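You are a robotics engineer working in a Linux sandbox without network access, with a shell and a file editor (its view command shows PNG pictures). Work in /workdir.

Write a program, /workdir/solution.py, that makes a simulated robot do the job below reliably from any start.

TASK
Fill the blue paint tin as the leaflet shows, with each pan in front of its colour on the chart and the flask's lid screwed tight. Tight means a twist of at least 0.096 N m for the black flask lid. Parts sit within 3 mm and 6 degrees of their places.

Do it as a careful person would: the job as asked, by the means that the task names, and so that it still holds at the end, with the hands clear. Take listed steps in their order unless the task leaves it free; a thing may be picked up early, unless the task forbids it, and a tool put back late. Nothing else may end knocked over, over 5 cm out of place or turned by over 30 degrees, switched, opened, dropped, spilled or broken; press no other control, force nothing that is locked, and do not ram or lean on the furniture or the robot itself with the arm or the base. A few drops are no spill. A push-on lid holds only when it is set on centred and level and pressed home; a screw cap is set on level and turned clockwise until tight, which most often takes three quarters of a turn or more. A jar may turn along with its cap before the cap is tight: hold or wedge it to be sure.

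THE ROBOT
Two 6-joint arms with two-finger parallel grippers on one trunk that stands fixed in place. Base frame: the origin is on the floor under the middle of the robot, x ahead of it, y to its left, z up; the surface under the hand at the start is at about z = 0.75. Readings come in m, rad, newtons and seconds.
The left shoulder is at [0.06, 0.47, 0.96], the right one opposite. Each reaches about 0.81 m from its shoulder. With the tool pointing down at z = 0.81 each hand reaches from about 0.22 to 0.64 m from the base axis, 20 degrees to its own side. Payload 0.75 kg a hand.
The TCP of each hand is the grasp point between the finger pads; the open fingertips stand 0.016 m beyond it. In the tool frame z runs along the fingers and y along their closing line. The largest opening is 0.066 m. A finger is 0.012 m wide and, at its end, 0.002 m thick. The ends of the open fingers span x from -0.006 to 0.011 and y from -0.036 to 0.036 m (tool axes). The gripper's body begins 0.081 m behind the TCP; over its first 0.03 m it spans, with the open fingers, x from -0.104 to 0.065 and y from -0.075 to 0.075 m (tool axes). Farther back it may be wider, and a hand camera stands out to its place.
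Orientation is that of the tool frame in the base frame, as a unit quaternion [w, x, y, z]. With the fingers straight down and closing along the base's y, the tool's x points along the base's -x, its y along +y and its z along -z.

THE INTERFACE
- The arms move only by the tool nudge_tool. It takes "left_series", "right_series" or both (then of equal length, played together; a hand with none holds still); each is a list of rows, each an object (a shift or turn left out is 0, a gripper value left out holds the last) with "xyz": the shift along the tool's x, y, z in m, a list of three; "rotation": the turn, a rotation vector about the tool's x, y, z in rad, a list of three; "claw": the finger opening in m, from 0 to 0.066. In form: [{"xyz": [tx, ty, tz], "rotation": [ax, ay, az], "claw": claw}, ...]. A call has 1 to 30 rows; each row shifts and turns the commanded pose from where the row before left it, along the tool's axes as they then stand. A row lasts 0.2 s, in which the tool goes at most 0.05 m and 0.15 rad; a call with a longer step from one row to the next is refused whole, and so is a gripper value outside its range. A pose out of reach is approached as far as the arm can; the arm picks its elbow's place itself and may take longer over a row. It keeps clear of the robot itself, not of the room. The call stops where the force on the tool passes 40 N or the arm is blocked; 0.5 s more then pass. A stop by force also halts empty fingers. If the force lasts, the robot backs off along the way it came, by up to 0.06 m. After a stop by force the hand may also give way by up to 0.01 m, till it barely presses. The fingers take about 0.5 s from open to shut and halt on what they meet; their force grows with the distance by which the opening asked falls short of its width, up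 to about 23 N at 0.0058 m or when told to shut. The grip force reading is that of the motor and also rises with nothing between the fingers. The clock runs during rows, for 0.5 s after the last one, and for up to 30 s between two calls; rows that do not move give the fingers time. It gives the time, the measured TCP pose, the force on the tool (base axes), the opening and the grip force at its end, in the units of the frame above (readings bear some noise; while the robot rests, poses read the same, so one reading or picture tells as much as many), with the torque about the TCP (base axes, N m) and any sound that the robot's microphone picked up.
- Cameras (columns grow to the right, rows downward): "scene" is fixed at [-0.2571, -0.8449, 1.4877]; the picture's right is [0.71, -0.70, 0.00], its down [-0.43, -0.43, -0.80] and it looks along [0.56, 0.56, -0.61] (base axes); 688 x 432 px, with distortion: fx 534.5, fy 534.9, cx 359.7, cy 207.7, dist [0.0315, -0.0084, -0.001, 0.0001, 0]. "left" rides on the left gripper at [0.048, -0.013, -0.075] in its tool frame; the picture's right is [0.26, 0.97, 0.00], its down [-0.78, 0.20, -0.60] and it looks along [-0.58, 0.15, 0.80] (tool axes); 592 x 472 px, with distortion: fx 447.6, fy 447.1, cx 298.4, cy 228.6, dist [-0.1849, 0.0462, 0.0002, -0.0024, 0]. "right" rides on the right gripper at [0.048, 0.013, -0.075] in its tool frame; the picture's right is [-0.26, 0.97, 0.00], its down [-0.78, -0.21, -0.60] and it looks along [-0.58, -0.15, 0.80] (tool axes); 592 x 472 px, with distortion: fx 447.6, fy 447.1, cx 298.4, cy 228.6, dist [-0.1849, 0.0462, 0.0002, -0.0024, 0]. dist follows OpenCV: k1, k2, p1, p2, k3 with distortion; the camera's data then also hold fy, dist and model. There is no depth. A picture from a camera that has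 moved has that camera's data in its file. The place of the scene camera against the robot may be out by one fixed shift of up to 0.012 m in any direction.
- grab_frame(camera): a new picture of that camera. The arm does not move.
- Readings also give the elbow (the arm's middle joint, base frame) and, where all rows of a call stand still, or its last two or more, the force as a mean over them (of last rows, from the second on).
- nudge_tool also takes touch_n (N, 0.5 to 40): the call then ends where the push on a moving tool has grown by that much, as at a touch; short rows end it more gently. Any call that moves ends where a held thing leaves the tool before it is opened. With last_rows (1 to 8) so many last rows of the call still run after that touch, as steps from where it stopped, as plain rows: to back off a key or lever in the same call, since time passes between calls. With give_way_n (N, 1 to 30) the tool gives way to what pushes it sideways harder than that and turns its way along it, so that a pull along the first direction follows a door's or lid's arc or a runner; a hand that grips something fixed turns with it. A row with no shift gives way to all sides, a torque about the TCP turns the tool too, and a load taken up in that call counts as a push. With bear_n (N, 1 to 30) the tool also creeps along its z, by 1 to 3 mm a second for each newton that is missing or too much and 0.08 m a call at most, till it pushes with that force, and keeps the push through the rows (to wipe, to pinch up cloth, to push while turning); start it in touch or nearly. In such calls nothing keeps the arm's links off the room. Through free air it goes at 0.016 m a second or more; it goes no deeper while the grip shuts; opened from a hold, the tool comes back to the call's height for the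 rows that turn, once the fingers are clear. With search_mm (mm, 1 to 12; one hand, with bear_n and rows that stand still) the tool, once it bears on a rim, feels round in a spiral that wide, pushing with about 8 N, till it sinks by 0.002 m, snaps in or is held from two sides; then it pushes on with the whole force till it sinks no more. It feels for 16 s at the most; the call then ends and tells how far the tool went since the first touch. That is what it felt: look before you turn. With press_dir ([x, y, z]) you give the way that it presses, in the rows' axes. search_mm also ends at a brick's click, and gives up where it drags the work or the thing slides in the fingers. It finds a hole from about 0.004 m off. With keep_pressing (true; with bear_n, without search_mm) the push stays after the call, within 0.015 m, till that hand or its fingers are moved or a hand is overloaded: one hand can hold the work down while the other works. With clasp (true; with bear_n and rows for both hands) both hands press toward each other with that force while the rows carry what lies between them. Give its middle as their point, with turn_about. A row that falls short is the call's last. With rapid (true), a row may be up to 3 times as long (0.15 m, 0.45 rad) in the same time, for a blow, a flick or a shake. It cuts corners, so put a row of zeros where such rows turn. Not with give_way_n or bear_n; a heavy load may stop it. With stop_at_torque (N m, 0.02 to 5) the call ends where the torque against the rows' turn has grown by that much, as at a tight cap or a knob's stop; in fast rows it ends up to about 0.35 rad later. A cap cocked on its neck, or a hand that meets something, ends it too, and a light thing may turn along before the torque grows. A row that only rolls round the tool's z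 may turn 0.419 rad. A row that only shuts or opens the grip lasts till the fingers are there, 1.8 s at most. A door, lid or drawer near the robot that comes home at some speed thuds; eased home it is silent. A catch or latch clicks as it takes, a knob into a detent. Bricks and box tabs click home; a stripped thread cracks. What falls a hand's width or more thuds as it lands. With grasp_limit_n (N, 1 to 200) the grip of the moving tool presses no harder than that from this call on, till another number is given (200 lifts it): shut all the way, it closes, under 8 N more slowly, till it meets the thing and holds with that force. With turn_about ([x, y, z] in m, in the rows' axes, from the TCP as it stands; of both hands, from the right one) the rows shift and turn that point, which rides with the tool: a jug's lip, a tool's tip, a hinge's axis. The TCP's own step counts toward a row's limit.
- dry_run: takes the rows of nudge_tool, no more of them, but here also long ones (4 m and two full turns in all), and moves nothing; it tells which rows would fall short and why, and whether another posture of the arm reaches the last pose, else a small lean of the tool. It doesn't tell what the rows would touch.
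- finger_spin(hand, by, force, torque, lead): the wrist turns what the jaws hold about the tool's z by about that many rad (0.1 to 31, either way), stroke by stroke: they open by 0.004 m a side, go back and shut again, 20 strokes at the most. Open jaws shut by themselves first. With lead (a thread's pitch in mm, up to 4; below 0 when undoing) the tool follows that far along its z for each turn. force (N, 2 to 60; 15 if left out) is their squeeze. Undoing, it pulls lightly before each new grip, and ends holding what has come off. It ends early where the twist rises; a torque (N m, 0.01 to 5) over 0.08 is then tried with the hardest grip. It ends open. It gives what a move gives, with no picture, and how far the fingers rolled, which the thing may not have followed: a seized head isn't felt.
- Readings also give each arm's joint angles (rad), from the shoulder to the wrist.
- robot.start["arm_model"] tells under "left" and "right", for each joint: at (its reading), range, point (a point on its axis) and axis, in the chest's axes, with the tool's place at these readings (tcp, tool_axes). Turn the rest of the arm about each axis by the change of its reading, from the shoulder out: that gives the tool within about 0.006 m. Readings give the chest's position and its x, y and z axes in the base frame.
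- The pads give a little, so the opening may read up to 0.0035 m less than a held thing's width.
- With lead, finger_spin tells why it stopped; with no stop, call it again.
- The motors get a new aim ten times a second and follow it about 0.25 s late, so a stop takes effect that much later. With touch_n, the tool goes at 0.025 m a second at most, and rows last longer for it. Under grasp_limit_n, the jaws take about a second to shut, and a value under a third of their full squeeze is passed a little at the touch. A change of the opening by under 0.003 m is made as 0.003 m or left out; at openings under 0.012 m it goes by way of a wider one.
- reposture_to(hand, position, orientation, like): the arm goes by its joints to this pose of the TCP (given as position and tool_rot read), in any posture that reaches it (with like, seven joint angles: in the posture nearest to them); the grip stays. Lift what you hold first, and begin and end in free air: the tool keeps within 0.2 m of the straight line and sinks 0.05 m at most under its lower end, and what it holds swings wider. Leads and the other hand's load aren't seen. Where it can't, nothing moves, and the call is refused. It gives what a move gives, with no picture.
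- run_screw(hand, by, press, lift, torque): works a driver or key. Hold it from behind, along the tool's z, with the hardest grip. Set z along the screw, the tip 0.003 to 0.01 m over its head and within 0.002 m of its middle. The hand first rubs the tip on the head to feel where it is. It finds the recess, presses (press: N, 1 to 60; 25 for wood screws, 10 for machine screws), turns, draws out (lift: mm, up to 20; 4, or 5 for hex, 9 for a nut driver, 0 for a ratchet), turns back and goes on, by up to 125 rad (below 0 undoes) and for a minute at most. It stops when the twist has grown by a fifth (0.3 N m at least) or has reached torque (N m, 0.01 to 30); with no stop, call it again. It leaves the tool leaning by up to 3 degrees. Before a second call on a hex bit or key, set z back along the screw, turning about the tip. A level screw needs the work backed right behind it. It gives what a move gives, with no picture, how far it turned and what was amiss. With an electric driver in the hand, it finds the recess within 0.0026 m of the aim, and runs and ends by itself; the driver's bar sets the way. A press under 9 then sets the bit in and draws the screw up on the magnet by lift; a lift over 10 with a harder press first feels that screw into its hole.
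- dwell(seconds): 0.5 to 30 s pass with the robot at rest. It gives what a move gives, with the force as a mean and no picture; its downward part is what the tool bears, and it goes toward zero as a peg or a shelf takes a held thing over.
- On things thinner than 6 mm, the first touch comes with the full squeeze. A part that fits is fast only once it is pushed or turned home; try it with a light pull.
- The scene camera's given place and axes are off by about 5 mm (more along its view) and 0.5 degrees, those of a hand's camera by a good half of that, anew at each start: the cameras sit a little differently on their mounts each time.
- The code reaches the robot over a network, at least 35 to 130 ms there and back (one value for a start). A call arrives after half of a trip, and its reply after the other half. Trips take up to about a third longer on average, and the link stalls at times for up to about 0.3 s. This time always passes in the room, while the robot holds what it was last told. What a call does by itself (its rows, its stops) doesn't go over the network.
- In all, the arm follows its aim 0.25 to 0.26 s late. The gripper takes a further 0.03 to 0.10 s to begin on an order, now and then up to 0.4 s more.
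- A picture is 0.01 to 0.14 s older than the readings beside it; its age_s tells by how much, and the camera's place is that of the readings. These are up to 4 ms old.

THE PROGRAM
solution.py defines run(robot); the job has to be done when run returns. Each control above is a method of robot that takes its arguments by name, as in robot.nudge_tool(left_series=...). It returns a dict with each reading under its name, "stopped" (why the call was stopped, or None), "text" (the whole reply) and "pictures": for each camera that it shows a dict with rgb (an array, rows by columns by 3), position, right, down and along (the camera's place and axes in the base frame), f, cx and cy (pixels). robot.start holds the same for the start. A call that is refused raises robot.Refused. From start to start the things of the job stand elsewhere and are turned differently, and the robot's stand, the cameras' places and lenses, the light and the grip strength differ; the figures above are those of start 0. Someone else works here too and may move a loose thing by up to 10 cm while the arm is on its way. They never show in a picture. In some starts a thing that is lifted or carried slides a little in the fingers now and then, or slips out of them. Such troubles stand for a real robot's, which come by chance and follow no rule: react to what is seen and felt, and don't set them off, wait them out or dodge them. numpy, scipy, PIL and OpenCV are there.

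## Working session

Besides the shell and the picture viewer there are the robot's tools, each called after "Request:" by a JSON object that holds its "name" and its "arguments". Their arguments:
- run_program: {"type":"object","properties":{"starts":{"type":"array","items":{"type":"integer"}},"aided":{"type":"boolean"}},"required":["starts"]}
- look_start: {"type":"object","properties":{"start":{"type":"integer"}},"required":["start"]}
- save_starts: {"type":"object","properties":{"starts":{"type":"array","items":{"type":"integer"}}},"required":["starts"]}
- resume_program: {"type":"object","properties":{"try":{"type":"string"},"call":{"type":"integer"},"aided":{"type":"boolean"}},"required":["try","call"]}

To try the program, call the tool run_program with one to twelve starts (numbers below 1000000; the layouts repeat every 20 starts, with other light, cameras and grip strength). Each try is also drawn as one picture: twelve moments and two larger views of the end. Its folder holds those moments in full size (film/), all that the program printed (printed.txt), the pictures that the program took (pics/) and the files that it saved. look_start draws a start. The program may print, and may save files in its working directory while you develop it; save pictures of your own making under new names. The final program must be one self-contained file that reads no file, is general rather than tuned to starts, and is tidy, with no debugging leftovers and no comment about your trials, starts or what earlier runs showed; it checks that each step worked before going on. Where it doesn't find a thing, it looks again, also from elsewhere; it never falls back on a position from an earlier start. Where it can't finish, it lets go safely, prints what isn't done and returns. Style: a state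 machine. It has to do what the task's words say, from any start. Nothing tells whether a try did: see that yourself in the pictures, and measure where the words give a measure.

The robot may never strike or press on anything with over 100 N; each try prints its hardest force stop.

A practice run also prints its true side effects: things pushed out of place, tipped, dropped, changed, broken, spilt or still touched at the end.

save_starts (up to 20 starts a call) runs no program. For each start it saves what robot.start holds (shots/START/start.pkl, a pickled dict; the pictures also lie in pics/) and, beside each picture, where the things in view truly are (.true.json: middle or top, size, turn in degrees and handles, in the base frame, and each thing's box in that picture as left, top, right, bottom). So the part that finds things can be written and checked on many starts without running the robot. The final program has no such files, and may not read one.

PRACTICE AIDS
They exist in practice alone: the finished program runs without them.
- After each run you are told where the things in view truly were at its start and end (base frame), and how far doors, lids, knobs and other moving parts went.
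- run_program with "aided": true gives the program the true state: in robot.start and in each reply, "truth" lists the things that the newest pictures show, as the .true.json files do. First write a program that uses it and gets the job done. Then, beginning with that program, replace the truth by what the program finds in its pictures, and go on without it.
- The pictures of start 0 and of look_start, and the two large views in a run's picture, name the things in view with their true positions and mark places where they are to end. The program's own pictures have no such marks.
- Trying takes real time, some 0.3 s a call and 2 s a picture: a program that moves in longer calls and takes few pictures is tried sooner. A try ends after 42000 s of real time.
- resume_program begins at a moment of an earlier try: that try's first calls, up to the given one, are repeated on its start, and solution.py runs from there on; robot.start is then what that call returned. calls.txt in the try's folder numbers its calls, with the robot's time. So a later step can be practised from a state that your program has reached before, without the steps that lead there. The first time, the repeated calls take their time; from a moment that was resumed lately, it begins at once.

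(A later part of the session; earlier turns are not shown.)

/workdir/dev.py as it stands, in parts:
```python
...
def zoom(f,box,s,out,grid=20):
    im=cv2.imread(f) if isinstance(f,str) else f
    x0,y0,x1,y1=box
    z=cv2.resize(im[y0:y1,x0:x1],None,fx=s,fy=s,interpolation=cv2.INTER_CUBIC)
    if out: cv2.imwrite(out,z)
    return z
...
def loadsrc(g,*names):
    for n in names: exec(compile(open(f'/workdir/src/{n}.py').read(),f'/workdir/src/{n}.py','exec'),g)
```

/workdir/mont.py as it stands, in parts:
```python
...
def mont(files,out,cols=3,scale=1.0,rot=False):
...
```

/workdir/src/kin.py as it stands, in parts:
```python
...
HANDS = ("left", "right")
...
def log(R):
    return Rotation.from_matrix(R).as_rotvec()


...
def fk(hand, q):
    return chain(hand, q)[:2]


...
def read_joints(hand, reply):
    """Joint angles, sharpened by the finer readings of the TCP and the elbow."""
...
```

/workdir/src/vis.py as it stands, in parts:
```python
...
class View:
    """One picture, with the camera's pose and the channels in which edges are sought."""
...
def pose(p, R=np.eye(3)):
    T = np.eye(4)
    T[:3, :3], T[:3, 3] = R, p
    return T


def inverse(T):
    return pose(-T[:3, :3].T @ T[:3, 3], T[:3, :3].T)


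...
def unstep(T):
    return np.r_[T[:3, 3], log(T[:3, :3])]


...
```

```bash
cd /workdir; cat src/vis.py; cat src/model.py; cat dev.py; cat mont.py
```

```text
MM = 1e-3


class View:
    """One picture, with the camera's pose and the channels in which edges are sought."""

    def __init__(self, picture):
        self.focal = np.array([picture["f"], picture.get("fy", picture["f"])], float)
        self.centre = np.array([picture["cx"], picture["cy"]], float)
        self.dist = np.array(picture.get("dist", np.zeros(5)), float)
        u, _, v = np.linalg.svd(np.stack([picture["right"], picture["down"], picture["along"]], 1))
        self.read = pose(picture["position"], u @ v)
        self.T = self.read.copy()
        rgb = cv2.GaussianBlur(np.asarray(picture["rgb"], np.float32), (0, 0), 0.7)
        high, low = rgb.max(2), rgb.min(2)
        plain = (high - low < 0.3 * high) & (high >= np.percentile(high, 60))
        white = np.percentile(rgb[plain] if plain.sum() > 500 else rgb.reshape(-1, 3), 80, axis=0)
        self.rgb = (rgb / np.maximum(white, 1)).astype(np.float32)
        high, low = self.rgb.max(2), self.rgb.min(2)
        self.size = np.array(high.shape[::-1])
        self.light = self.rgb.mean(2)
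        self.chroma = high - low
        self.channels = np.stack([self.light, self.chroma, self.rgb[..., 0] - self.rgb[..., 2], low])
        dark = ((high < 0.3) & (self.chroma < 0.1)).astype(np.uint8)
        dark = cv2.morphologyEx(dark, cv2.MORPH_OPEN, np.ones((9, 9), np.uint8))
        self.masked = cv2.dilate(dark, np.ones((9, 9), np.uint8)) > 0

    def pixel(self, Y):
        """Pixels of points given in the camera's axes."""
        z = np.maximum(Y[..., 2], 1e-3)
        x, y = np.clip(Y[..., 0] / z, -1.3, 1.3), np.clip(Y[..., 1] / z, -1.3, 1.3)
        k1, k2, p1, p2, k3 = self.dist
        r2 = x * x + y * y
        g = 1 + r2 * (k1 + r2 * (k2 + r2 * k3))
        bent = [x * g + 2 * p1 * x * y + p2 * (r2 + 2 * x * x), y * g + p1 * (r2 + 2 * y * y) + 2 * p2 * x * y]
        return np.stack(bent, -1) * self.focal + self.centre

    def project(self, X):
        return self.pixel(apply(inverse(self.T), X))

    def on_plane(self, uv, z):
        """Where the rays through these pixels meet the level plane at z."""
        K = np.array([[self.focal[0], 0, self.centre[0]], [0, self.focal[1], self.centre[1]], [0, 0, 1]])
        flat = cv2.undistortPointsIter(np.asarray(uv, float).reshape(-1, 1, 2), K, self.dist, None, None,
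                                       (cv2.TERM_CRITERIA_COUNT, 15, 0)).reshape(-1, 2)
        rays = np.c_[flat, np.ones(len(flat))] @ self.T[:3, :3].T
        return self.T[:3, 3] + rays * ((z - self.T[2, 3]) / np.minimum(rays[:, 2], -1e-3))[:, None]

    def inside(self, uv, margin=3):
        return np.all((uv >= margin) & (uv <= self.size - 1 - margin), -1)

    def clear(self, uv):
        i = np.clip(np.round(uv).astype(int), 0, self.size - 1)
        return self.inside(uv) & ~self.masked[i[..., 1], i[..., 0]]


def pose(p, R=np.eye(3)):
    T = np.eye(4)
    T[:3, :3], T[:3, 3] = R, p
    return T


def inverse(T):
    return pose(-T[:3, :3].T @ T[:3, 3], T[:3, :3].T)


def apply(T, X):
    return np.asarray(X) @ T[:3, :3].T + T[:3, 3]


def step(d):
    return pose(d[:3], exp(d[3:]))


def unstep(T):
    return np.r_[T[:3, 3], log(T[:3, :3])]


def sample(image, uv):
    uv = np.asarray(uv, np.float32)
    flat = uv.reshape(len(uv), -1, 2)
    out = cv2.remap(image, flat[..., 0], flat[..., 1], cv2.INTER_LINEAR, borderMode=cv2.BORDER_REPLICATE)
    return out.reshape(uv.shape[:-1] + image.shape[2:])


LIGHT, CHROMA, WARM, PALE = range(4)


def edge(a, b, high, channel, spacing=2.5, trim=1.0):
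    """Rows [point, tangent, side on which the channel is higher, channel] along an edge given in mm."""
    a, b = np.array(a, float), np.array(b, float)
    length = np.linalg.norm(b - a)
    t = (b - a) / length
    s = np.linspace(trim, length - trim, max(2, int(length / spacing)))
    return np.array([np.r_[(a + t * d) * MM, t, high, channel] for d in s])


def frame(x, y, z, hx, hy, inward, channel, **options):
    """The four edges of a level rectangle; inward is 1 if the channel is higher inside it."""
    rows = []
    for s in (-1, 1):
        rows.append(edge((x + s * hx, y - hy, z), (x + s * hx, y + hy, z), -s * inward * EX, channel, **options))
        rows.append(edge((x - hx, y + s * hy, z), (x + hx, y + s * hy, z), -s * inward * EY, channel, **options))
    return np.vstack(rows)


def ring(radius, z, inward, channel, count=40):
    a = np.arange(count) * 2 * np.pi / count
    out = np.c_[np.cos(a), np.sin(a), 0 * a]
    return np.c_[(out * radius + z * EZ) * MM, np.cross(EZ, out), -inward * out, np.full(count, channel)]


def moved(T, edges):
    R = T[:3, :3]
    return np.c_[apply(T, edges[:, :3]), edges[:, 3:6] @ R.T, edges[:, 6:9] @ R.T, edges[:, 9]]


def block(x, y, z0, z1, hx, hy):
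    return np.array([[x - hx, y - hy, z0], [x + hx, y + hy, z1]]) * MM


def hidden(X, eye, blocks):
    """Which points lie behind one of the blocks, seen from the eye."""
    if not len(blocks):
        return np.zeros(len(X), bool)
    d = eye - X
    d = d / np.linalg.norm(d, axis=1)[:, None] + 1e-12
    t = (np.asarray(blocks)[None] - (X + d * 0.4 * MM)[:, None, None]) / d[:, None, None]
    near, far = t.min(2).max(2), t.max(2).min(2)
    return np.any(far > np.maximum(near, 0), 1)


def outline(view, C, edges):
    """Pixels and picture normals (toward the higher side) of edges, C taking them to camera axes."""
    uv = view.pixel(apply(C, edges[:, :3]))
    t = view.pixel(apply(C, edges[:, :3] + edges[:, 3:6] * MM)) - uv
    side = view.pixel(apply(C, edges[:, :3] + edges[:, 6:9] * MM)) - uv
    n = np.c_[-t[:, 1], t[:, 0]] / (np.linalg.norm(t, axis=1)[:, None] + 1e-9)
    return uv, n * np.sign(np.sum(n * side, 1))[:, None]


def seek(view, uv, n, channel, reach, masked=True):
    """Distance along each normal to the best rising edge, and that edge's strength."""
    s = np.arange(-reach - 2, reach + 3)
    t = np.c_[-n[:, 1], n[:, 0]]
    grid = uv[:, None, None] + s[None, :, None, None] * n[:, None, None] \
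        + np.array([-2, 0, 2])[None, None, :, None] * t[:, None, None]
    profile = np.zeros(grid.shape[:2])
    for c in np.unique(channel):
        profile[channel == c] = sample(view.channels[int(c)], grid[channel == c]).mean(2)
    rise = profile[:, 2:] - profile[:, :-2]
    usable = (view.clear if masked else view.inside)(grid[:, 2:-2, 1])
    mid = rise[:, 1:-1]
    peak = usable & (mid >= rise[:, :-2]) & (mid >= rise[:, 2:]) & (mid > 0)
    worth = np.where(peak, np.sqrt(np.clip(mid, 0, 0.25)) * np.exp(-0.6 * (s[2:-2] / reach) ** 2), 0)
    k = worth.argmax(1)
    i = np.arange(len(k))
    a, b, c = rise[i, k], rise[i, k + 1], rise[i, k + 2]
    offset = s[2:-2][k] + 0.5 * (a - c) / np.minimum(a - 2 * b + c, -1e-9)
    return np.where(peak[i, k], offset, 0), np.where(peak[i, k], b, 0)


def best_shift(view, uv, n, channel, reach):
    """The shift of the whole outline, in pixels, that puts most of it on edges."""
    s = np.arange(-reach, reach + 1, 2)
    shifts = np.stack(np.meshgrid(s, s), -1).reshape(-1, 2)
    score = np.zeros(len(shifts))
    for c in np.unique(channel):
        soft = cv2.GaussianBlur(view.channels[int(c)], (0, 0), 2.0)
        at = np.round(uv[channel == c]).astype(int)[:, None] + shifts[None]
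        i = np.clip(at, 0, view.size - 1)
        slope = sum(cv2.Sobel(soft, cv2.CV_32F, 1 - k, k)[i[..., 1], i[..., 0]] * n[channel == c, k, None] for k in (0, 1))
        score += (np.tanh(slope / 0.12) * view.clear(at)).sum(0)
    return shifts[np.argmax(score * np.exp(-0.1 * np.sum(shifts ** 2, 1) / reach ** 2))]


def align(view, C, edges, sigma, visible=None, reaches=(10, 6, 4, 3, 2), search=0, prior=None, masked=True):
    """Fits a model's pose C (model to camera) to the picture's edges.

    sigma is the prior's spread (m, rad) in the model's axes. Returns the pose, its covariance,
    the share of the visible outline that was matched and the number of matched points.
    """
    prior = C if prior is None else prior
    weight0 = np.diag(1 / np.asarray(sigma, float) ** 2)
    share, count, H = 0.0, 0, weight0
    for reach in ((0,) if search else ()) + tuple(reaches):
        keep = (view.clear if masked else view.inside)(view.pixel(apply(C, edges[:, :3])))
        if visible is not None:
            keep &= visible(edges[:, :3], inverse(C)[:3, 3])
        part = edges[keep]
        if len(part) < 8:
            return C, np.linalg.inv(weight0), 0.0, 0
        uv, n = outline(view, C, part)
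        if reach:
            offset, strength = seek(view, uv, n, part[:, 9], reach, masked)
        else:
            offset, strength = n @ best_shift(view, uv, n, part[:, 9], search), np.ones(len(uv))
        goal = np.sum(uv * n, 1) + offset
        trust = np.clip((strength - 0.012) / 0.06, 0, 1)
        for _ in range(4):
            def along(T):
                return np.sum(view.pixel(apply(T, part[:, :3])) * n, 1)
            now = along(C)
            J = np.stack([(along(C @ step(d * 1e-5)) - now) / 1e-5 for d in np.eye(6)], 1)
            r = goal - now
            scale = max(0.5, 0.25 * reach, np.median(np.abs(r[trust > 0])) if np.any(trust > 0) else 0) if reach else 20
            w = trust / (1 + (r / scale) ** 2) ** 2 / scale ** 2 / 4
            H = J.T @ (J * w[:, None]) + weight0
            C = C @ step(np.linalg.solve(H, J.T @ (w * r) - weight0 @ unstep(inverse(prior) @ C)))
        count = int(np.sum((np.abs(r) < 1.2) & (trust > 0.1)))
        share = count / len(part)
    return C, np.linalg.inv(H), share, count
COLOURS = ("yellow", "orange", "red", "purple", "blue", "teal", "green", "brown")
WELL_X, WELL_Y, WELL_PITCH, WELL_TOP, WELL_FLOOR = 15.0, 100.0, 22.6, 21.5, 15.5
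BAY_Y, BAY_TOP, BAY_FLOOR = -92.8, 16.5, 3.5
CLIP_X, CLIP_YS, CLIP_TOP = -25.0, (-15.1, 74.8), 25.4
CHART_X, CHART_Z, RIM_TOP = 104.0, 4.8, 24.55
TRAY_Y = WELL_Y - 3.5 * WELL_PITCH


def tin_edges():
    rows = [frame(WELL_X, TRAY_Y, WELL_TOP, 18.25, 91.85, 1, LIGHT, spacing=4),
            frame(0, BAY_Y, BAY_TOP, 18.35, 18.35, -1, LIGHT, spacing=3),
            frame(0, BAY_Y, BAY_TOP, 21.2, 21.2, 1, LIGHT, spacing=3),
            frame(0, 0, RIM_TOP, 49.0, 115.0, 1, WARM, spacing=5, trim=8),
            frame(CHART_X, 0, RIM_TOP, 49.0, 115.0, 1, WARM, spacing=5, trim=8)]
    for k in range(8):
        y = WELL_Y - k * WELL_PITCH
        rows.append(frame(WELL_X, y, WELL_TOP, 15.4, 9.9, -1, LIGHT, spacing=3.5, trim=1.5))
        for s in (-1, 1):
            rows.append(edge((CHART_X - 10, y + s * 8.75, CHART_Z), (CHART_X + 10, y + s * 8.75, CHART_Z),
                             -s * EY, CHROMA, spacing=3))
            rows.append(edge((CHART_X + s * 16.6, y - 1.8, CHART_Z), (CHART_X + s * 16.6, y + 1.8, CHART_Z),
                             -s * EX, CHROMA))
    for y in CLIP_YS:
        rows += [frame(CLIP_X + s * 6.7, y, CLIP_TOP, 1.5, 3.75, 1, LIGHT, spacing=1.8) for s in (-1, 1)]
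    return np.vstack(rows)


def tin_blocks():
    blocks = [block(WELL_X, TRAY_Y, 0, WELL_TOP - 0.1, 18.2, 91.8)]
    for s in (-1, 1):
        for x in (0, CHART_X):
            blocks += [block(x + s * 50, 0, 0, RIM_TOP - 0.1, 0.9, 115), block(x, s * 116, 0, RIM_TOP - 0.1, 49, 0.9)]
        blocks += [block(CLIP_X + s * 6.7, y, 0, CLIP_TOP - 0.1, 1.4, 3.7) for y in CLIP_YS]
    return blocks


TIN_EDGES, TIN_BLOCKS = tin_edges(), tin_blocks()
import json,pickle,numpy as np,cv2,glob
from scipy.spatial.transform import Rotation as Rot
np.set_printoptions(precision=4,suppress=True,linewidth=200)
def loadpic(f):
    d=json.load(open(f.replace('.png','.json')))
    d={k:(np.array(v) if isinstance(v,list) else v) for k,v in d.items()}
    d['rgb']=cv2.imread(f)[:,:,::-1].copy()
    return d
def campose(d):
    R=np.stack([d['right'],d['down'],d['along']],1); u,s,v=np.linalg.svd(R)
    return u@v,np.array(d['position'],float)
def proj(d,R,p,X):
    Y=(np.asarray(X,float)-p)@R
    x=Y[...,0]/Y[...,2];y=Y[...,1]/Y[...,2];k1,k2,p1,p2,k3=d['dist']
    r2=x*x+y*y;g=1+k1*r2+k2*r2*r2
    return np.stack([d['f']*(x*g+2*p1*x*y+p2*(r2+2*x*x))+d['cx'],d['fy']*(y*g+p1*(r2+2*y*y)+2*p2*x*y)+d['cy']],-1)
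def zoom(f,box,s,out,grid=20):
    im=cv2.imread(f) if isinstance(f,str) else f
    x0,y0,x1,y1=box
    z=cv2.resize(im[y0:y1,x0:x1],None,fx=s,fy=s,interpolation=cv2.INTER_CUBIC)
    if out: cv2.imwrite(out,z)
    return z
import sys; sys.path.insert(0,'/workdir/src')
def plot(panels,out,cols=3,W=420,H=280):
    ims=[]
    cl=[(200,0,0),(0,0,220),(0,150,0),(150,0,150),(0,150,200),(0,0,0)]
    for title,series in panels:
        im=np.full((H,W,3),255,np.uint8)
        X=np.concatenate([np.asarray(s[0],float) for s in series]);Y=np.concatenate([np.asarray(s[1],float) for s in series])
        x0,x1,y0,y1=X.min(),X.max()+1e-9,Y.min(),Y.max()+1e-9
        f=lambda x,y:(int(50+(x-x0)/(x1-x0)*(W-60)),int(H-20-(y-y0)/(y1-y0)*(H-45)))
        for t in np.linspace(0,1,5):
            y=y0+t*(y1-y0);cv2.line(im,f(x0,y),f(x1,y),(225,225,225));cv2.putText(im,f'{y:.3g}',(0,f(x0,y)[1]+4),0,0.38,(0,0,0))
            x=x0+t*(x1-x0);cv2.line(im,f(x,y0),f(x,y1),(225,225,225));cv2.putText(im,f'{x:.3g}',(f(x,y0)[0]-14,H-5),0,0.38,(0,0,0))
        for k,s in enumerate(series):
            P=[f(x,y) for x,y in zip(s[0],s[1])]
            if len(s)<3:
                for a,b in zip(P,P[1:]):cv2.line(im,a,b,cl[k%6],1,cv2.LINE_AA)
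            for a in P:cv2.circle(im,a,2,cl[k%6],-1)
        cv2.putText(im,title,(60,14),0,0.5,(0,0,0));ims.append(im)
    while len(ims)%cols: ims.append(np.full((H,W,3),255,np.uint8))
    cv2.imwrite(out,np.vstack([np.hstack(ims[i:i+cols]) for i in range(0,len(ims),cols)]))
def loadsrc(g,*names):
    for n in names: exec(compile(open(f'/workdir/src/{n}.py').read(),f'/workdir/src/{n}.py','exec'),g)
import sys,cv2,numpy as np,glob
def mont(files,out,cols=3,scale=1.0,rot=False):
    ims=[]
    for f in files:
        im=cv2.imread(f) if isinstance(f,str) else f
        if rot: im=im[::-1,::-1].copy()
        im=cv2.resize(im,None,fx=scale,fy=scale,interpolation=cv2.INTER_CUBIC if scale>1 else cv2.INTER_AREA)
        if isinstance(f,str): cv2.putText(im,f.split('/')[-1],(4,14),0,0.5,(0,255,255),1)
        ims.append(im)
    H=max(i.shape[0] for i in ims);W=max(i.shape[1] for i in ims)
    ims=[cv2.copyMakeBorder(i,0,H-i.shape[0],0,W-i.shape[1],0) for i in ims]
    while len(ims)%cols: ims.append(np.zeros_like(ims[0]))
    cv2.imwrite(out,np.vstack([np.hstack(ims[i:i+cols]) for i in range(0,len(ims),cols)]))
if __name__=='__main__':
    mont(sys.argv[4:],sys.argv[1],int(sys.argv[2]),float(sys.argv[3]))
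```

```bash
cd /workdir; cat src/exp4.py; cat ba1.py
```

```text
import pickle
def run(robot):
    st=robot.start
    cmd={h:pose(*fk(h,read_joints(h,st))) for h in HANDS}
    LOG=[]
    def move(h,T,n=None,still=0,claw=None,tag=None,**kx):
        T0=cmd[h].copy();d=T[:3,3]-T0[:3,3];rv=log(T0[:3,:3].T@T[:3,:3])
        n=n or int(max(1,np.ceil(np.linalg.norm(d)/0.03),np.ceil(np.linalg.norm(rv)/0.12)))
        rows=[]
        for i in range(1,n+1):
            G=pose(T0[:3,3]+d*i/n,T0[:3,:3]@exp(rv*i/n))
            s=np.round(unstep(inverse(cmd[h])@G),4);cmd[h]=cmd[h]@step(s)
            rows.append({'xyz':s[:3].tolist(),'rotation':s[3:].tolist()})
            if claw is not None: rows[-1]['claw']=claw
        r=robot.nudge_tool(**{h+'_series':rows+[{}]*still},**kx)
        LOG.append(dict(h=h,cmd=cmd[h].copy(),r=r,tag=tag))
        return r
    def pic(h): LOG[-1]['pic']=robot.grab_frame(camera=h)['pictures'][h]
    o=np.array([0.402,0.05,0])
    move('right',pose([0.36,-0.22,1.0],facing()))
    R=facing(-np.pi/2);p=o+[0.02,0.07,0.84]
    move('left',pose(p,R))
    for d,n,nm in (([0,0,0.03],2,'z30'),([0,0,0.03],15,'z30slow'),([0.02,0.02,0],2,'xy20'),([0.002,0,0],1,'x2')):
        for i in range(6):
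            move('left',pose(p+d,R),n,2,tag=nm+'+');move('left',pose(p,R),n,2,tag=nm+'-')
    for g in (0.066,0.05,0.04,0.03,0.015,0.0):
        move('left',pose(p,R),1,3,g,tag='gap');pic('left')
    for dp,yaw,tilt in (([0.115,0.21,0.81],-90,0),([0.115,0.26,0.86],-90,0),([0.09,0.2,0.87],0,0),([0.03,0.19,0.8],-90,0),([-0.02,0.21,0.8],-90,15),([0.0,0.2,0.9],-45,0)):
        move('left',pose(o+dp,facing(np.radians(yaw),np.radians(tilt))),still=2,claw=0.066,tag='view');pic('left')
    move('left',pose(o+[0,0.3,0.95],facing()))
    for dp,yaw,tilt in (([0.11,-0.2,0.87],90,0),([0.115,-0.175,0.83],90,0),([0.115,-0.175,0.83],60,10),([0.115,-0.24,0.81],45,0),([0.115,-0.21,0.83],0,0),([0.0,-0.1,0.83],90,10),([0.03,-0.2,0.9],45,0),([0.03,-0.18,0.8],90,0)):
        move('right',pose(o+dp,facing(np.radians(yaw),np.radians(tilt))),still=2,claw=0.066,tag='view');pic('right')
    for g in (0.066,0.05,0.04,0.03,0.015,0.0):
        move('right',pose(o+[0.015,-0.03,0.84],facing(np.pi/2,0.15)),still=3,claw=g,tag='gap');pic('right')
    pickle.dump(LOG,open('log.pkl','wb'))
from dev import *
exec(open('src/kin.py').read()+open('src/vis.py').read())
from scipy.optimize import least_squares
par=dict(wx=15,wy=100,wp=22.6,whx=15.4,why=9.9,t=2.86,zt=21.5,fx=0,fy=-92.8,fh=18.3,ft=2.9,zf=16.6,ra=49,rb=115,rz=24.6,lx=104,lz=24.6,rx=0,ry=0,cx=104,cy=100,cp=22.6,cz=4.9,chy=8.75,chx=16.6,kx=-25,ki=5.2,ko=8.2,kh=3.75,ky1=-15,ky2=75,kz=25.5,phx=7.95,phy=13.6,pz=12.6)
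SP=dict(spacing=2.5)
def model(q):
    class Q: pass
    Q.__dict__  # noqa
    g=lambda k:q[k]
    E={}
    def fr(x,y,z,hx,hy,inw,ch,n=(8,8),trim=1.0):
        rows=[]
        for s in(-1,1):
            for d in np.linspace(-hy+trim,hy-trim,n[1]): rows.append(np.r_[np.array([x+s*hx,y+d,z])*MM,EY,-s*inw*EX,ch])
            for d in np.linspace(-hx+trim,hx-trim,n[0]): rows.append(np.r_[np.array([x+d,y+s*hy,z])*MM,EX,-s*inw*EY,ch])
        return np.array(rows)
    E['wells']=np.vstack([fr(g('wx'),g('wy')-i*g('wp'),g('zt'),g('whx'),g('why'),-1,LIGHT,(8,5)) for i in range(8)])
    E['tray']=fr(g('wx'),g('wy')-3.5*g('wp'),g('zt'),g('whx')+g('t'),3.5*g('wp')+g('why')+g('t'),1,LIGHT,(10,40))
    E['fin']=fr(g('fx'),g('fy'),g('zf'),g('fh'),g('fh'),-1,LIGHT,(10,10))
    E['fout']=fr(g('fx'),g('fy'),g('zf'),g('fh')+g('ft'),g('fh')+g('ft'),1,LIGHT,(10,10))
    E['rim']=fr(g('rx'),g('ry'),g('rz'),g('ra'),g('rb'),1,WARM,(20,40),8)
    E['lid']=fr(g('lx'),g('ry'),g('lz'),g('ra'),g('rb'),1,WARM,(20,40),8)
    sw=[]
    for i in range(8):
        y=g('cy')-i*g('cp')
        for s in(-1,1):
            for d in np.linspace(-9,9,6): sw.append(np.r_[np.array([g('cx')+d,y+s*g('chy'),g('cz')])*MM,EX,-s*EY,CHROMA])
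            for d in (-0.8,0,0.8): sw.append(np.r_[np.array([g('cx')+s*g('chx'),y+d,g('cz')])*MM,EY,-s*EX,CHROMA])
    E['sw']=np.array(sw)
    E['clip']=np.vstack([fr(g('kx')+s*(g('ki')+g('ko'))/2,y,g('kz'),(g('ko')-g('ki'))/2,g('kh'),1,LIGHT,(2,4)) for s in(-1,1) for y in(g('ky1'),g('ky2'))])
    pe=fr(0,0,g('pz'),g('phx'),g('phy'),1,CHROMA,(5,8))
    E['pans']=np.vstack([moved(pose(np.array([x,y,0])*MM,exp(np.radians(a)*EZ)),pe) for x,y,a in PANS])
    return E
def blocks(q):
    B=[block(q['wx'],q['wy']-3.5*q['wp'],0,q['zt']-.1,q['whx']+q['t'],3.5*q['wp']+q['why']+q['t'])]
    for x,z in((0,q['rz']-.1),(q['lx'],q['lz']-.1)):
        for s in(-1,1): B+=[block(x+s*(q['ra']+.8),0,0,z,.7,q['rb']),block(x,s*(q['rb']+.8),0,z,q['ra'],.7)]
    return B
PANS=[(-19,-225,-85),(41,165,-97),(41,-165,-87),(-19,225,-90),(-19,-165,-94),(41,225,-82),(41,-225,-84)]
def draw(v,C,e,s=1):
    im=np.clip(v.rgb[:,:,::-1]*200,0,255).astype(np.uint8);im=cv2.resize(im,None,fx=s,fy=s,interpolation=cv2.INTER_CUBIC)
    uv=v.pixel(apply(C,e[:,:3]))
    for u in uv[v.clear(uv)]: cv2.circle(im,tuple(np.round(((u+.5)*s-.5)*16).astype(int)),16,(0,0,255),-1,cv2.LINE_AA,4)
    return im
if __name__=='__main__':
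    P='runs/004_start2/pics/';O=pose([0.402,0.05,0.756])
    names=[f for f in sorted(glob.glob(P+'*.png')) if f[-14:].split('/')[-1][:3] not in('000','029','036','038','040','053','055') and 'scene' not in f]
    V=[View(loadpic(f)) for f in names];Cs=[]
    B=blocks(par);vis=lambda X,eye:~hidden(X,eye,B)
    E=np.vstack(list(model(par).values()))
    for f,v in zip(names,V):
        T=v.read.copy()
        if 'left' in f: T[:3,:3]=exp(np.radians([-2,-1.4,1.2]))@T[:3,:3];T[:3,3]+=[-.004,-.004,0]
        C,cov,sh,n=align(v,inverse(T)@O,E,[.02]*3+[.1]*3,vis,search=40,reaches=(12,10,8,6,4,3));Cs.append(C);print(f,sh,n)
    keys=list(par);x=np.array([par[k] for k in keys],float);x0=x.copy()
    for reach in (8,6,5,4,3,3,2,2):
        q=dict(zip(keys,x));E=np.vstack(list(model(q).values()));B=blocks(q)
        dE=[(np.vstack(list(model(dict(zip(keys,x+d*.01))).values()))[:,:3]-E[:,:3])/.01 for d in np.eye(len(x))]
        A=[];b=[];N=len(x)+6*len(V)
        for i,(v,C) in enumerate(zip(V,Cs)):
            k=v.clear(v.pixel(apply(C,E[:,:3])))&vis(E[:,:3],inverse(C)[:3,3]);e=E[k]
            uv,n=outline(v,C,e);off,st=seek(v,uv,n,e[:,9],reach)
            al=lambda T,X:np.sum(v.pixel(apply(T,X))*n,1);now=al(C,e[:,:3])
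            J=np.zeros((len(e),N))
            for j,d in enumerate(dE): J[:,j]=(al(C,e[:,:3]+d[k]*.01)-now)/.01
            for j,d in enumerate(np.eye(6)): J[:,len(x)+6*i+j]=(al(C@step(d*1e-5),e[:,:3])-now)/1e-5
            w=np.sqrt(np.clip((st-.012)/.06,0,1)/(1+(off/(reach*.4))**2)**2)
            A.append(J*w[:,None]);b.append(off*w)
        A=np.vstack(A);b=np.concatenate(b);H=A.T@A;g=A.T@b
        pw=np.array([1e4 if k in('pz',) else 1e-2 for k in keys])
        H[:len(x),:len(x)]+=np.diag(pw);g[:len(x)]+=pw*(x0-x)
        d=np.linalg.solve(H,g);x+=d[:len(x)]
        Cs=[C@step(d[len(x)+6*i:][:6]) for i,C in enumerate(Cs)]
        print(reach,np.sqrt(np.mean(b**2)))
    q=dict(zip(keys,x));print({k:round(float(a),2) for k,a in q.items()});print(np.sqrt(np.diag(np.linalg.inv(H)))[:len(x)].round(2))
    E=np.vstack(list(model(q).values()));B=blocks(q)
    pickle.dump((q,names,Cs),open('ba.pkl','wb'))
    for f,v,C in zip(names,V,Cs):
        T=O@inverse(C);print(f[-13:],(T[:3,3]-v.read[:3,3])*1000,np.degrees(log(T[:3,:3]@v.read[:3,:3].T)))
    from mont import mont
    0 and mont([draw(v,C,E[vis(E[:,:3],inverse(C)[:3,3])]) for v,C in list(zip(V,Cs))[::2]],'v/a.png',3)
```

```bash
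cd /workdir; ls runs/004_start2/pics | grep png; ls runs/009_start2/pics | grep png; P=runs/009_start2/pics; python3 mont.py v/a.png 3 1 $P/067_left.png $P/081_left.png $P/088_left.png $P/098_right.png $P/102_right.png $P/107_right.png; cat shots/2/pics/000_scene.true.json | head -80
```

```text
000_left.png
000_right.png
000_scene.png
003_left.png
006_left.png
008_left.png
010_left.png
012_left.png
015_left.png
017_left.png
020_left.png
022_left.png
024_left.png
027_left.png
029_left.png
032_left.png
036_right.png
038_right.png
040_right.png
043_right.png
045_right.png
048_right.png
050_right.png
053_right.png
055_right.png
000_left.png
000_right.png
000_scene.png
067_left.png
069_left.png
072_left.png
074_left.png
076_left.png
078_left.png
081_left.png
083_left.png
085_left.png
088_left.png
090_left.png
092_left.png
096_right.png
098_right.png
100_right.png
102_right.png
105_right.png
107_right.png
109_right.png
112_right.png
114_right.png
116_right.png
118_right.png
120_right.png
123_right.png
125_right.png
{"time_s": 0.0, "things": [{"name": "yellow paint pan", "centre": [0.383, -0.175, 0.762], "size": [0.019, 0.03, 0.013], "yaw": -85.0, "tilt": 0, "foot_top_z": [0.756, 0.769], "box": [405, 215, 424, 231]}, {"name": "orange paint pan", "centre": [0.443, 0.215, 0.762], "size": [0.019, 0.03, 0.013], "yaw": -97.0, "tilt": 0, "foot_top_z": [0.756, 0.769], "box": [201, 286, 219, 307]}, {"name": "red paint pan", "centre": [0.443, -0.115, 0.762], "size": [0.019, 0.03, 0.013], "yaw": -87.0, "tilt": 0, "foot_top_z": [0.756, 0.769], "box": [361, 212, 378, 228]}, {"name": "purple paint pan", "centre": [0.383, 0.275, 0.762], "size": [0.019, 0.03, 0.013], "yaw": -90.0, "tilt": 0, "foot_top_z": [0.756, 0.769], "box": [181, 324, 202, 348]}, {"name": "blue paint pan", "centre": [0.383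, -0.115, 0.762], "size": [0.019, 0.03, 0.013], "yaw": -94.0, "tilt": 0, "foot_top_z": [0.756, 0.769], "box": [381, 227, 399, 243]}, {"name": "teal paint pan", "centre": [0.443, 0.275, 0.762], "size": [0.019, 0.03, 0.013], "yaw": -82.0, "tilt": 0, "foot_top_z": [0.756, 0.769], "box": [164, 303, 186, 324]}, {"name": "green paint pan", "centre": [0.368, 0.197, 0.762], "size": [0.019, 0.03, 0.013], "yaw": 58.0, "tilt": 0, "foot_top_z": [0.756, 0.769], "box": [236, 307, 250, 328]}, {"name": "brown paint pan", "centre": [0.443, -0.175, 0.762], "size": [0.019, 0.03, 0.013], "yaw": -84.0, "tilt": 0, "foot_top_z": [0.756, 0.769], "box": [385, 200, 402, 215]}, {"name": "red travel brush", "centre": [0.517, 0.258, 0.77], "size": [0.009, 0.009, 0.15], "yaw": -32.0, "tilt": 90, "foot_top_z": [0.766, 0.775], "box": [119, 260, 207, 301]}, {"name": "square water flask", "centre": [0.517, -0.125, 0.774], "size": [0.036, 0.036, 0.037], "yaw": -90.0, "tilt": 0, "foot_top_z": [0.756, 0.793], "box": [337, 184, 362, 209]}, {"name": "black flask lid", "centre": [0.517, -0.195, 0.763], "size": [0.028, 0.028, 0.014], "yaw": -90.0, "tilt": 0, "foot_top_z": [0.756, 0.769], "box": [370, 181, 384, 194]}, {"name": "blue paint tin", "centre": [0.402, 0.05, 0.769], "size": [0.234, 0.102, 0.026], "yaw": -90.0, "tilt": 0, "foot_top_z": [0.756, 0.782], "box": [233, 219, 380, 318]}, {"name": "paint parts board", "centre": [0.455, 0.05, 0.761], "size": [0.62, 0.226, 0.022], "yaw": -90.0, "tilt": 0, "foot_top_z": [0.75, 0.772], "box": [94, 169, 461, 388]}, {"name": "paint tin lid", "centre": [0.506, 0.05, 0.762], "handles": [[0.556, 0.05, 0.778]], "moves": "turns", "axis": [0.0, 1.0, 0.0], "pivot": [0.454, 0.05, 0.781], "now": 180.0, "shut_open": [0.0, 180.0], "box": [205, 194, 344, 281]}, {"name": "paint rag",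 "centre": [0.683, 0.122, 0.759], "corners": [[0.776, 0.094, 0.753], [0.762, 0.178, 0.754], [0.599, 0.191, 0.754], [0.624, 0.027, 0.753]], "top_z": 0.779, "own_corners": [[0.762, 0.178, 0.754], [0.776, 0.094, 0.753], [0.624, 0.027, 0.753], [0.599, 0.191, 0.754]], "lies_open": 0.8, "box": [154, 183, 252, 247]}]}
```

View /workdir/v/a.png

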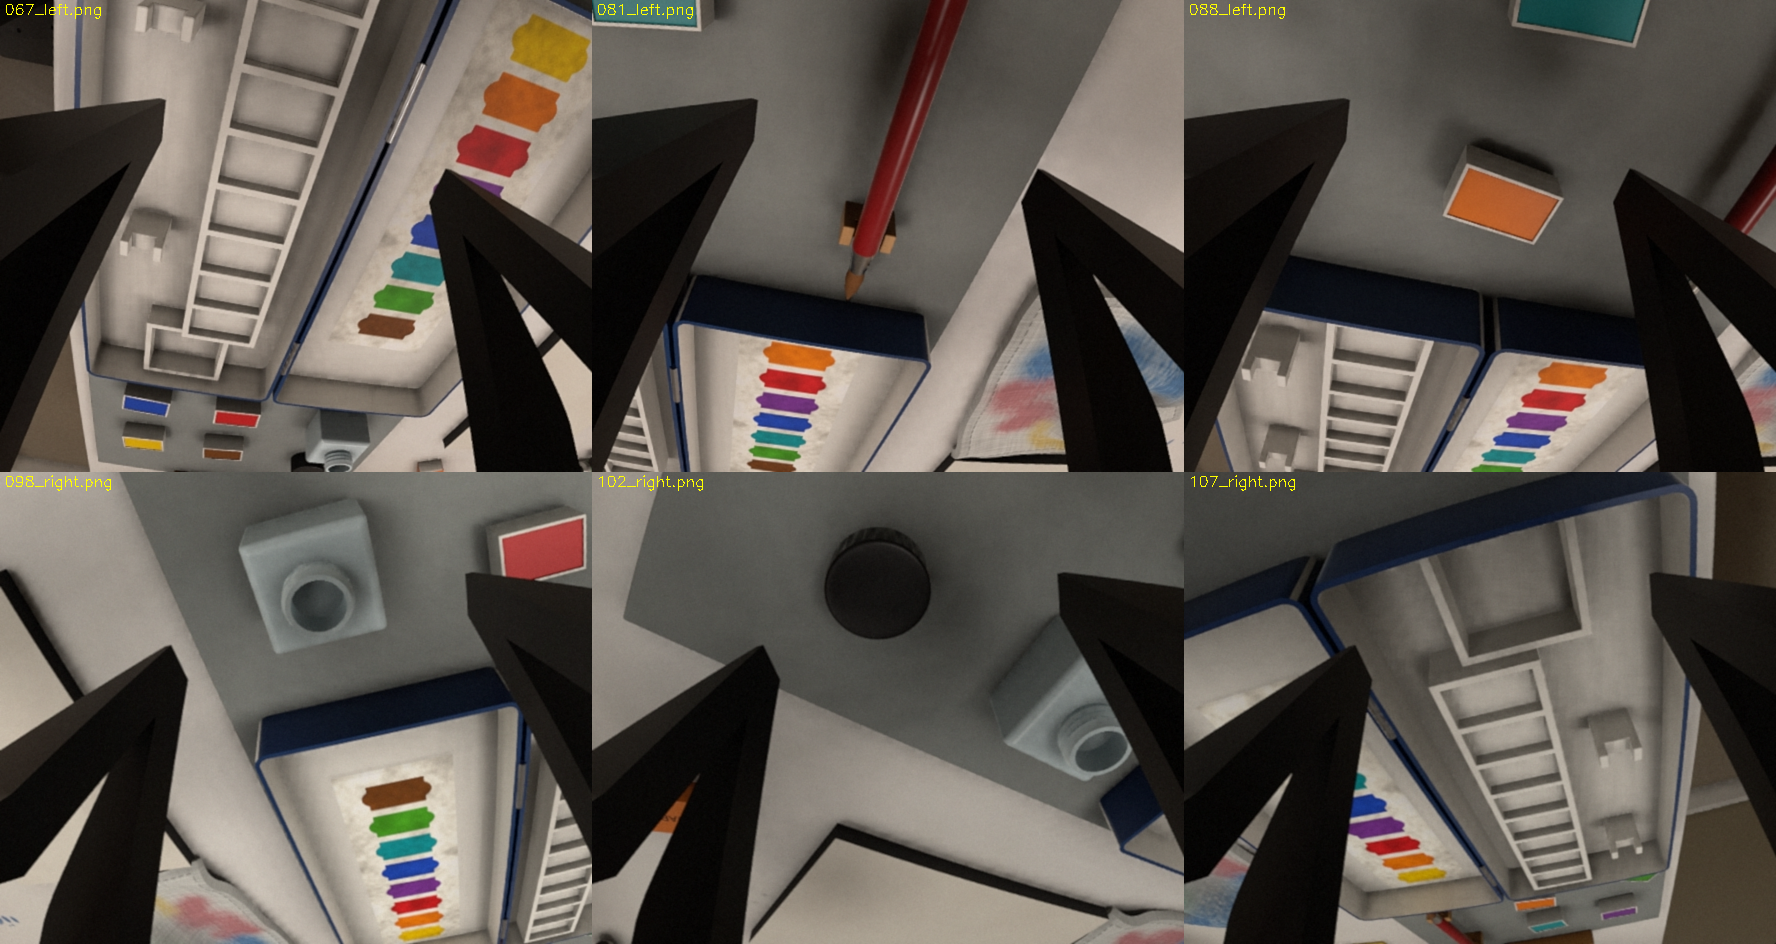

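View /workdir/start0/pics/000_scene.png

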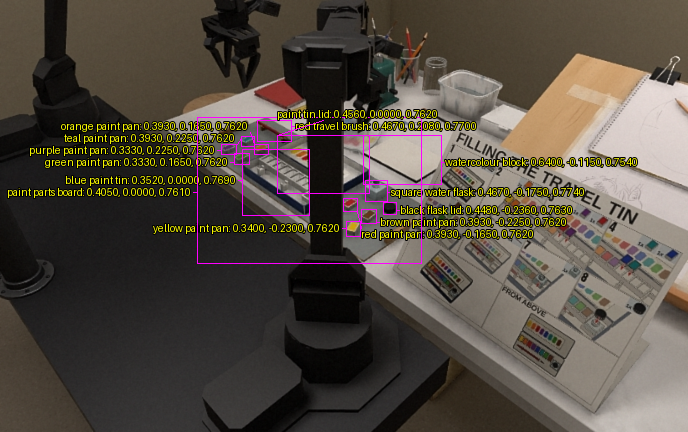

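View /workdir/v/leaf0.png

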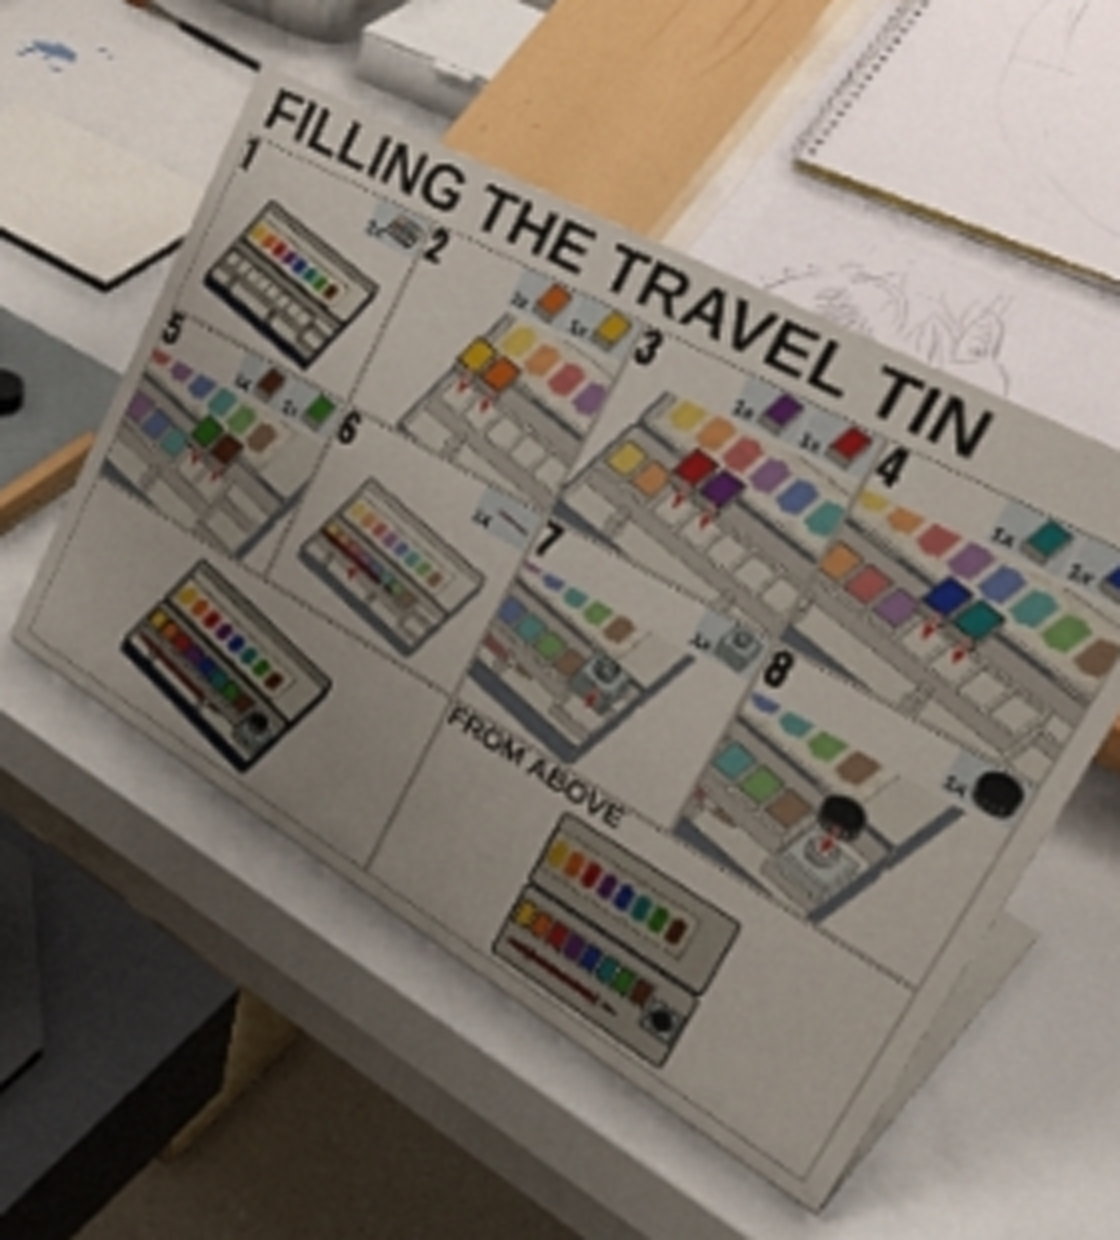

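```bash
cd /workdir; P=runs/009_start2/pics; python3 mont.py v/a.png 3 1 $P/067_left.png $P/072_left.png $P/074_left.png $P/078_left.png $P/118_right.png $P/125_right.png; ls runs/009_start2; cat runs/009_start2/calls.txt | tail -5; cat start0/pics/000_left.json
```

```text
calls.txt
film
film.png
log.pkl
pics
printed.txt
solution.py
99 158.8 s grab_frame
100 160.4 s nudge_tool
101 160.6 s grab_frame
102 162.0 s nudge_tool
103 162.1 s grab_frame
{"position": [0.2366, 0.0392, 1.1144], "right": [-0.2522, 0.9674, 0.0228], "down": [0.7821, 0.19, 0.5936], "along": [0.5699, 0.1675, -0.8045], "f": 447.6, "cx": 298.4, "cy": 228.6, "fy": 447.1, "dist": [-0.1849, 0.0462, 0.0002, -0.0024, 0], "model": "radial", "age_s": 0.049}
```

View /workdir/v/a.png

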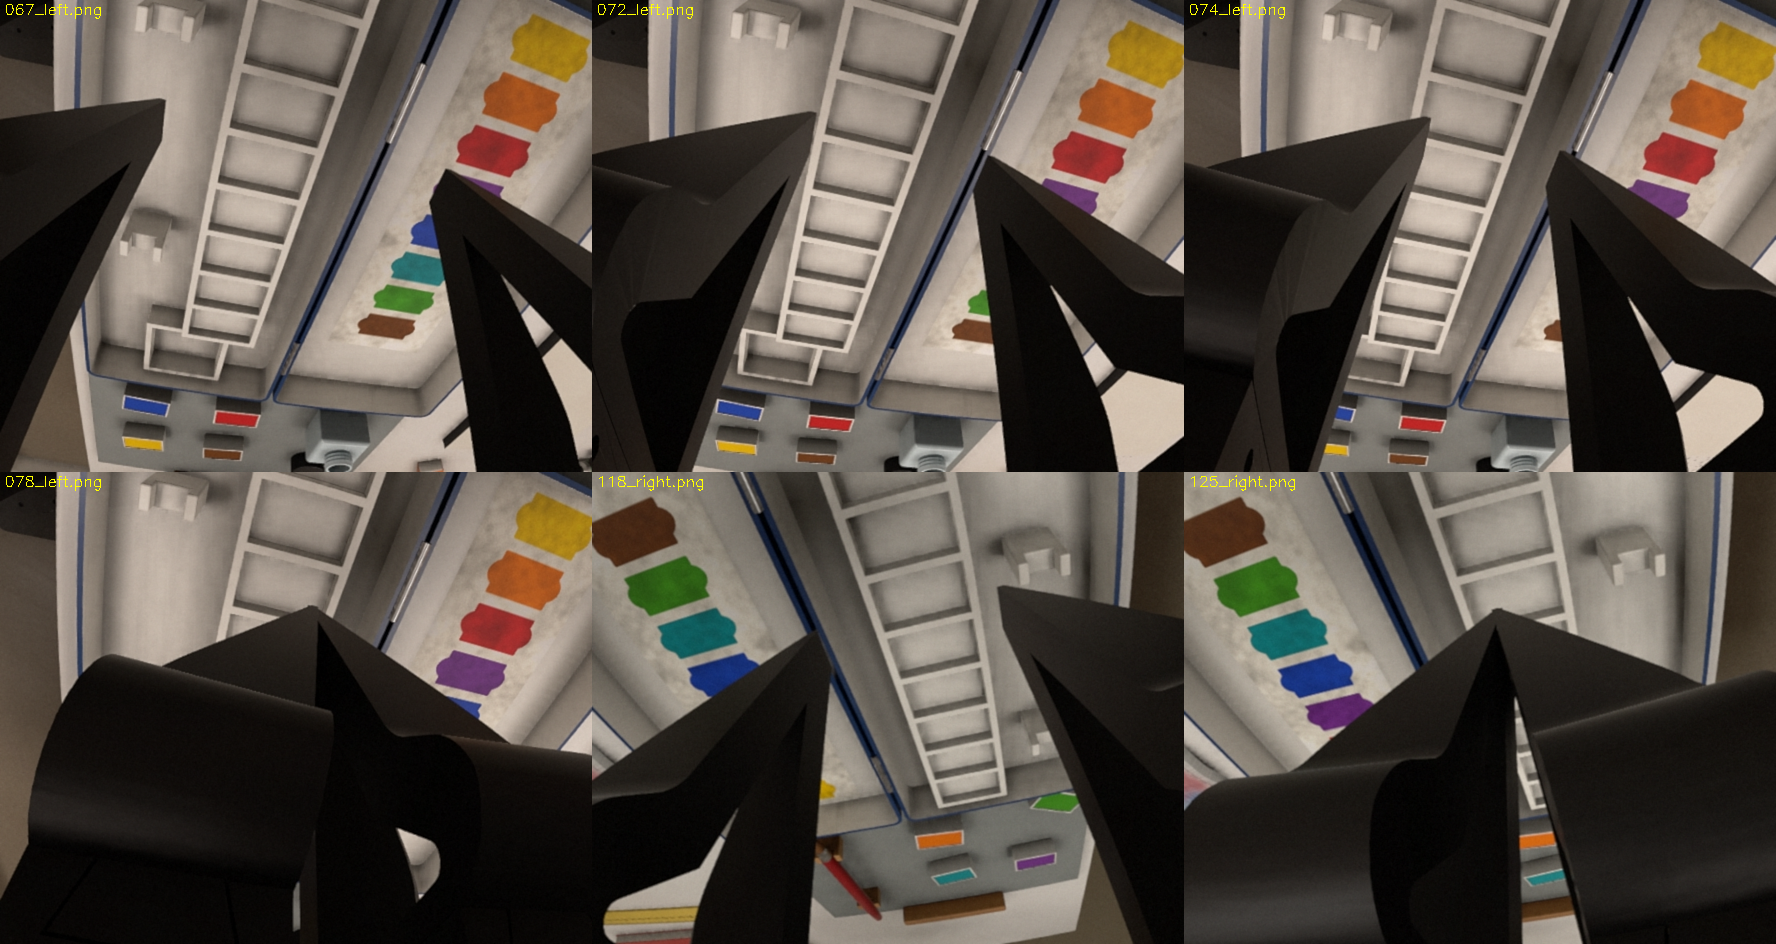

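```bash
cd /workdir; cat > fing0.py <<'E'
from dev import *
loadsrc(globals(),'kin','vis','model')
from mont import mont
P='runs/009_start2/pics/'
ims=[]
for f,box in (('067_left',(120,70,200,170)),('067_left',(410,150,490,250)),('074_left',(200,90,280,190)),('074_left',(340,130,420,230)),('078_left',(270,110,350,210)),('114_right',(110,150,190,250)),('114_right',(440,80,520,180)),('120_right',(370,100,450,200))):
    im=cv2.imread(P+f+'.png');im=(255*(im/255.)**0.5).astype(np.uint8)
    ims.append(zoom(im,box,5,None))
mont(ims,'v/a.png',4)
LOG=pickle.load(open('runs/009_start2/log.pkl','rb'))
for l in LOG:
    if 'pic' in l and l['tag']=='gap':
        h=l['h'];r=l['r'];T=pose(*fk(h,read_joints(h,r)));v=View(l['pic'])
        print(h,r[h+'_finger_gap'],r[h+'_grip_force'],unstep(inverse(T)@v.read))
for s in (0,1,2,3):
    st=pickle.load(open(f'shots/{s}/start.pkl','rb'))
    for h in HANDS:
        T=pose(*fk(h,read_joints(h,st)));v=View(st['pictures'][h]);print(s,h,unstep(inverse(T)@v.read),v.focal,v.centre,v.dist,st[h+'_finger_gap'])
E
python3 fing0.py
```

```text
left 0.0659 0.1 [ 0.0483 -0.0137 -0.0742 -0.5435 -0.4189  1.2635]
left 0.0499 0.0 [ 0.0484 -0.014  -0.0742 -0.544  -0.4189  1.2621]
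left 0.0402 0.1 [ 0.0485 -0.0138 -0.0743 -0.5439 -0.4187  1.2634]
left 0.03 0.0 [ 0.0485 -0.0138 -0.0743 -0.5437 -0.4184  1.264 ]
left 0.0148 0.0 [ 0.0484 -0.0139 -0.0741 -0.544  -0.4193  1.263 ]
left 0.0 25.9 [ 0.0487 -0.0136 -0.0743 -0.544  -0.4185  1.2639]
right 0.0659 0.0 [ 0.0489  0.0127 -0.075  -0.4489 -0.5825  1.7605]
right 0.0499 0.0 [ 0.0488  0.0127 -0.075  -0.449  -0.5828  1.7603]
right 0.0402 0.1 [ 0.0489  0.0128 -0.0752 -0.4485 -0.5825  1.7596]
right 0.03 0.1 [ 0.049   0.0129 -0.075  -0.4492 -0.5827  1.76  ]
right 0.0148 0.2 [ 0.0491  0.013  -0.0753 -0.4484 -0.5829  1.7602]
right 0.0 26.2 [ 0.0491  0.0129 -0.0755 -0.449  -0.5826  1.7605]
0 left [ 0.0484 -0.0137 -0.0744 -0.5453 -0.4194  1.2638] [447.6 447.1] [298.4 228.6] [-0.1849  0.0462  0.0002 -0.0024  0.    ] 0.0659
0 right [ 0.0486  0.0131 -0.075  -0.4496 -0.5823  1.7605] [447.6 447.1] [298.4 228.6] [-0.1849  0.0462  0.0002 -0.0024  0.    ] 0.0659
1 left [ 0.0485 -0.0138 -0.0743 -0.5433 -0.4177  1.2641] [447.6 447.1] [298.4 228.6] [-0.1849  0.0462  0.0002 -0.0024  0.    ] 0.066
1 right [ 0.0489  0.0131 -0.0752 -0.4468 -0.5827  1.7606] [447.6 447.1] [298.4 228.6] [-0.1849  0.0462  0.0002 -0.0024  0.    ] 0.066
2 left [ 0.0483 -0.0142 -0.0745 -0.5427 -0.4186  1.264 ] [447.6 447.1] [298.4 228.6] [-0.1849  0.0462  0.0002 -0.0024  0.    ] 0.0659
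2 right [ 0.0491  0.0129 -0.0752 -0.4487 -0.5826  1.7593] [447.6 447.1] [298.4 228.6] [-0.1849  0.0462  0.0002 -0.0024  0.    ] 0.0659
3 left [ 0.0484 -0.0142 -0.0742 -0.5432 -0.4198  1.2648] [447.6 447.1] [298.4 228.6] [-0.1849  0.0462  0.0002 -0.0024  0.    ] 0.066
3 right [ 0.0491  0.0131 -0.0754 -0.4477 -0.5853  1.761 ] [447.6 447.1] [298.4 228.6] [-0.1849  0.0462  0.0002 -0.0024  0.    ] 0.066
```

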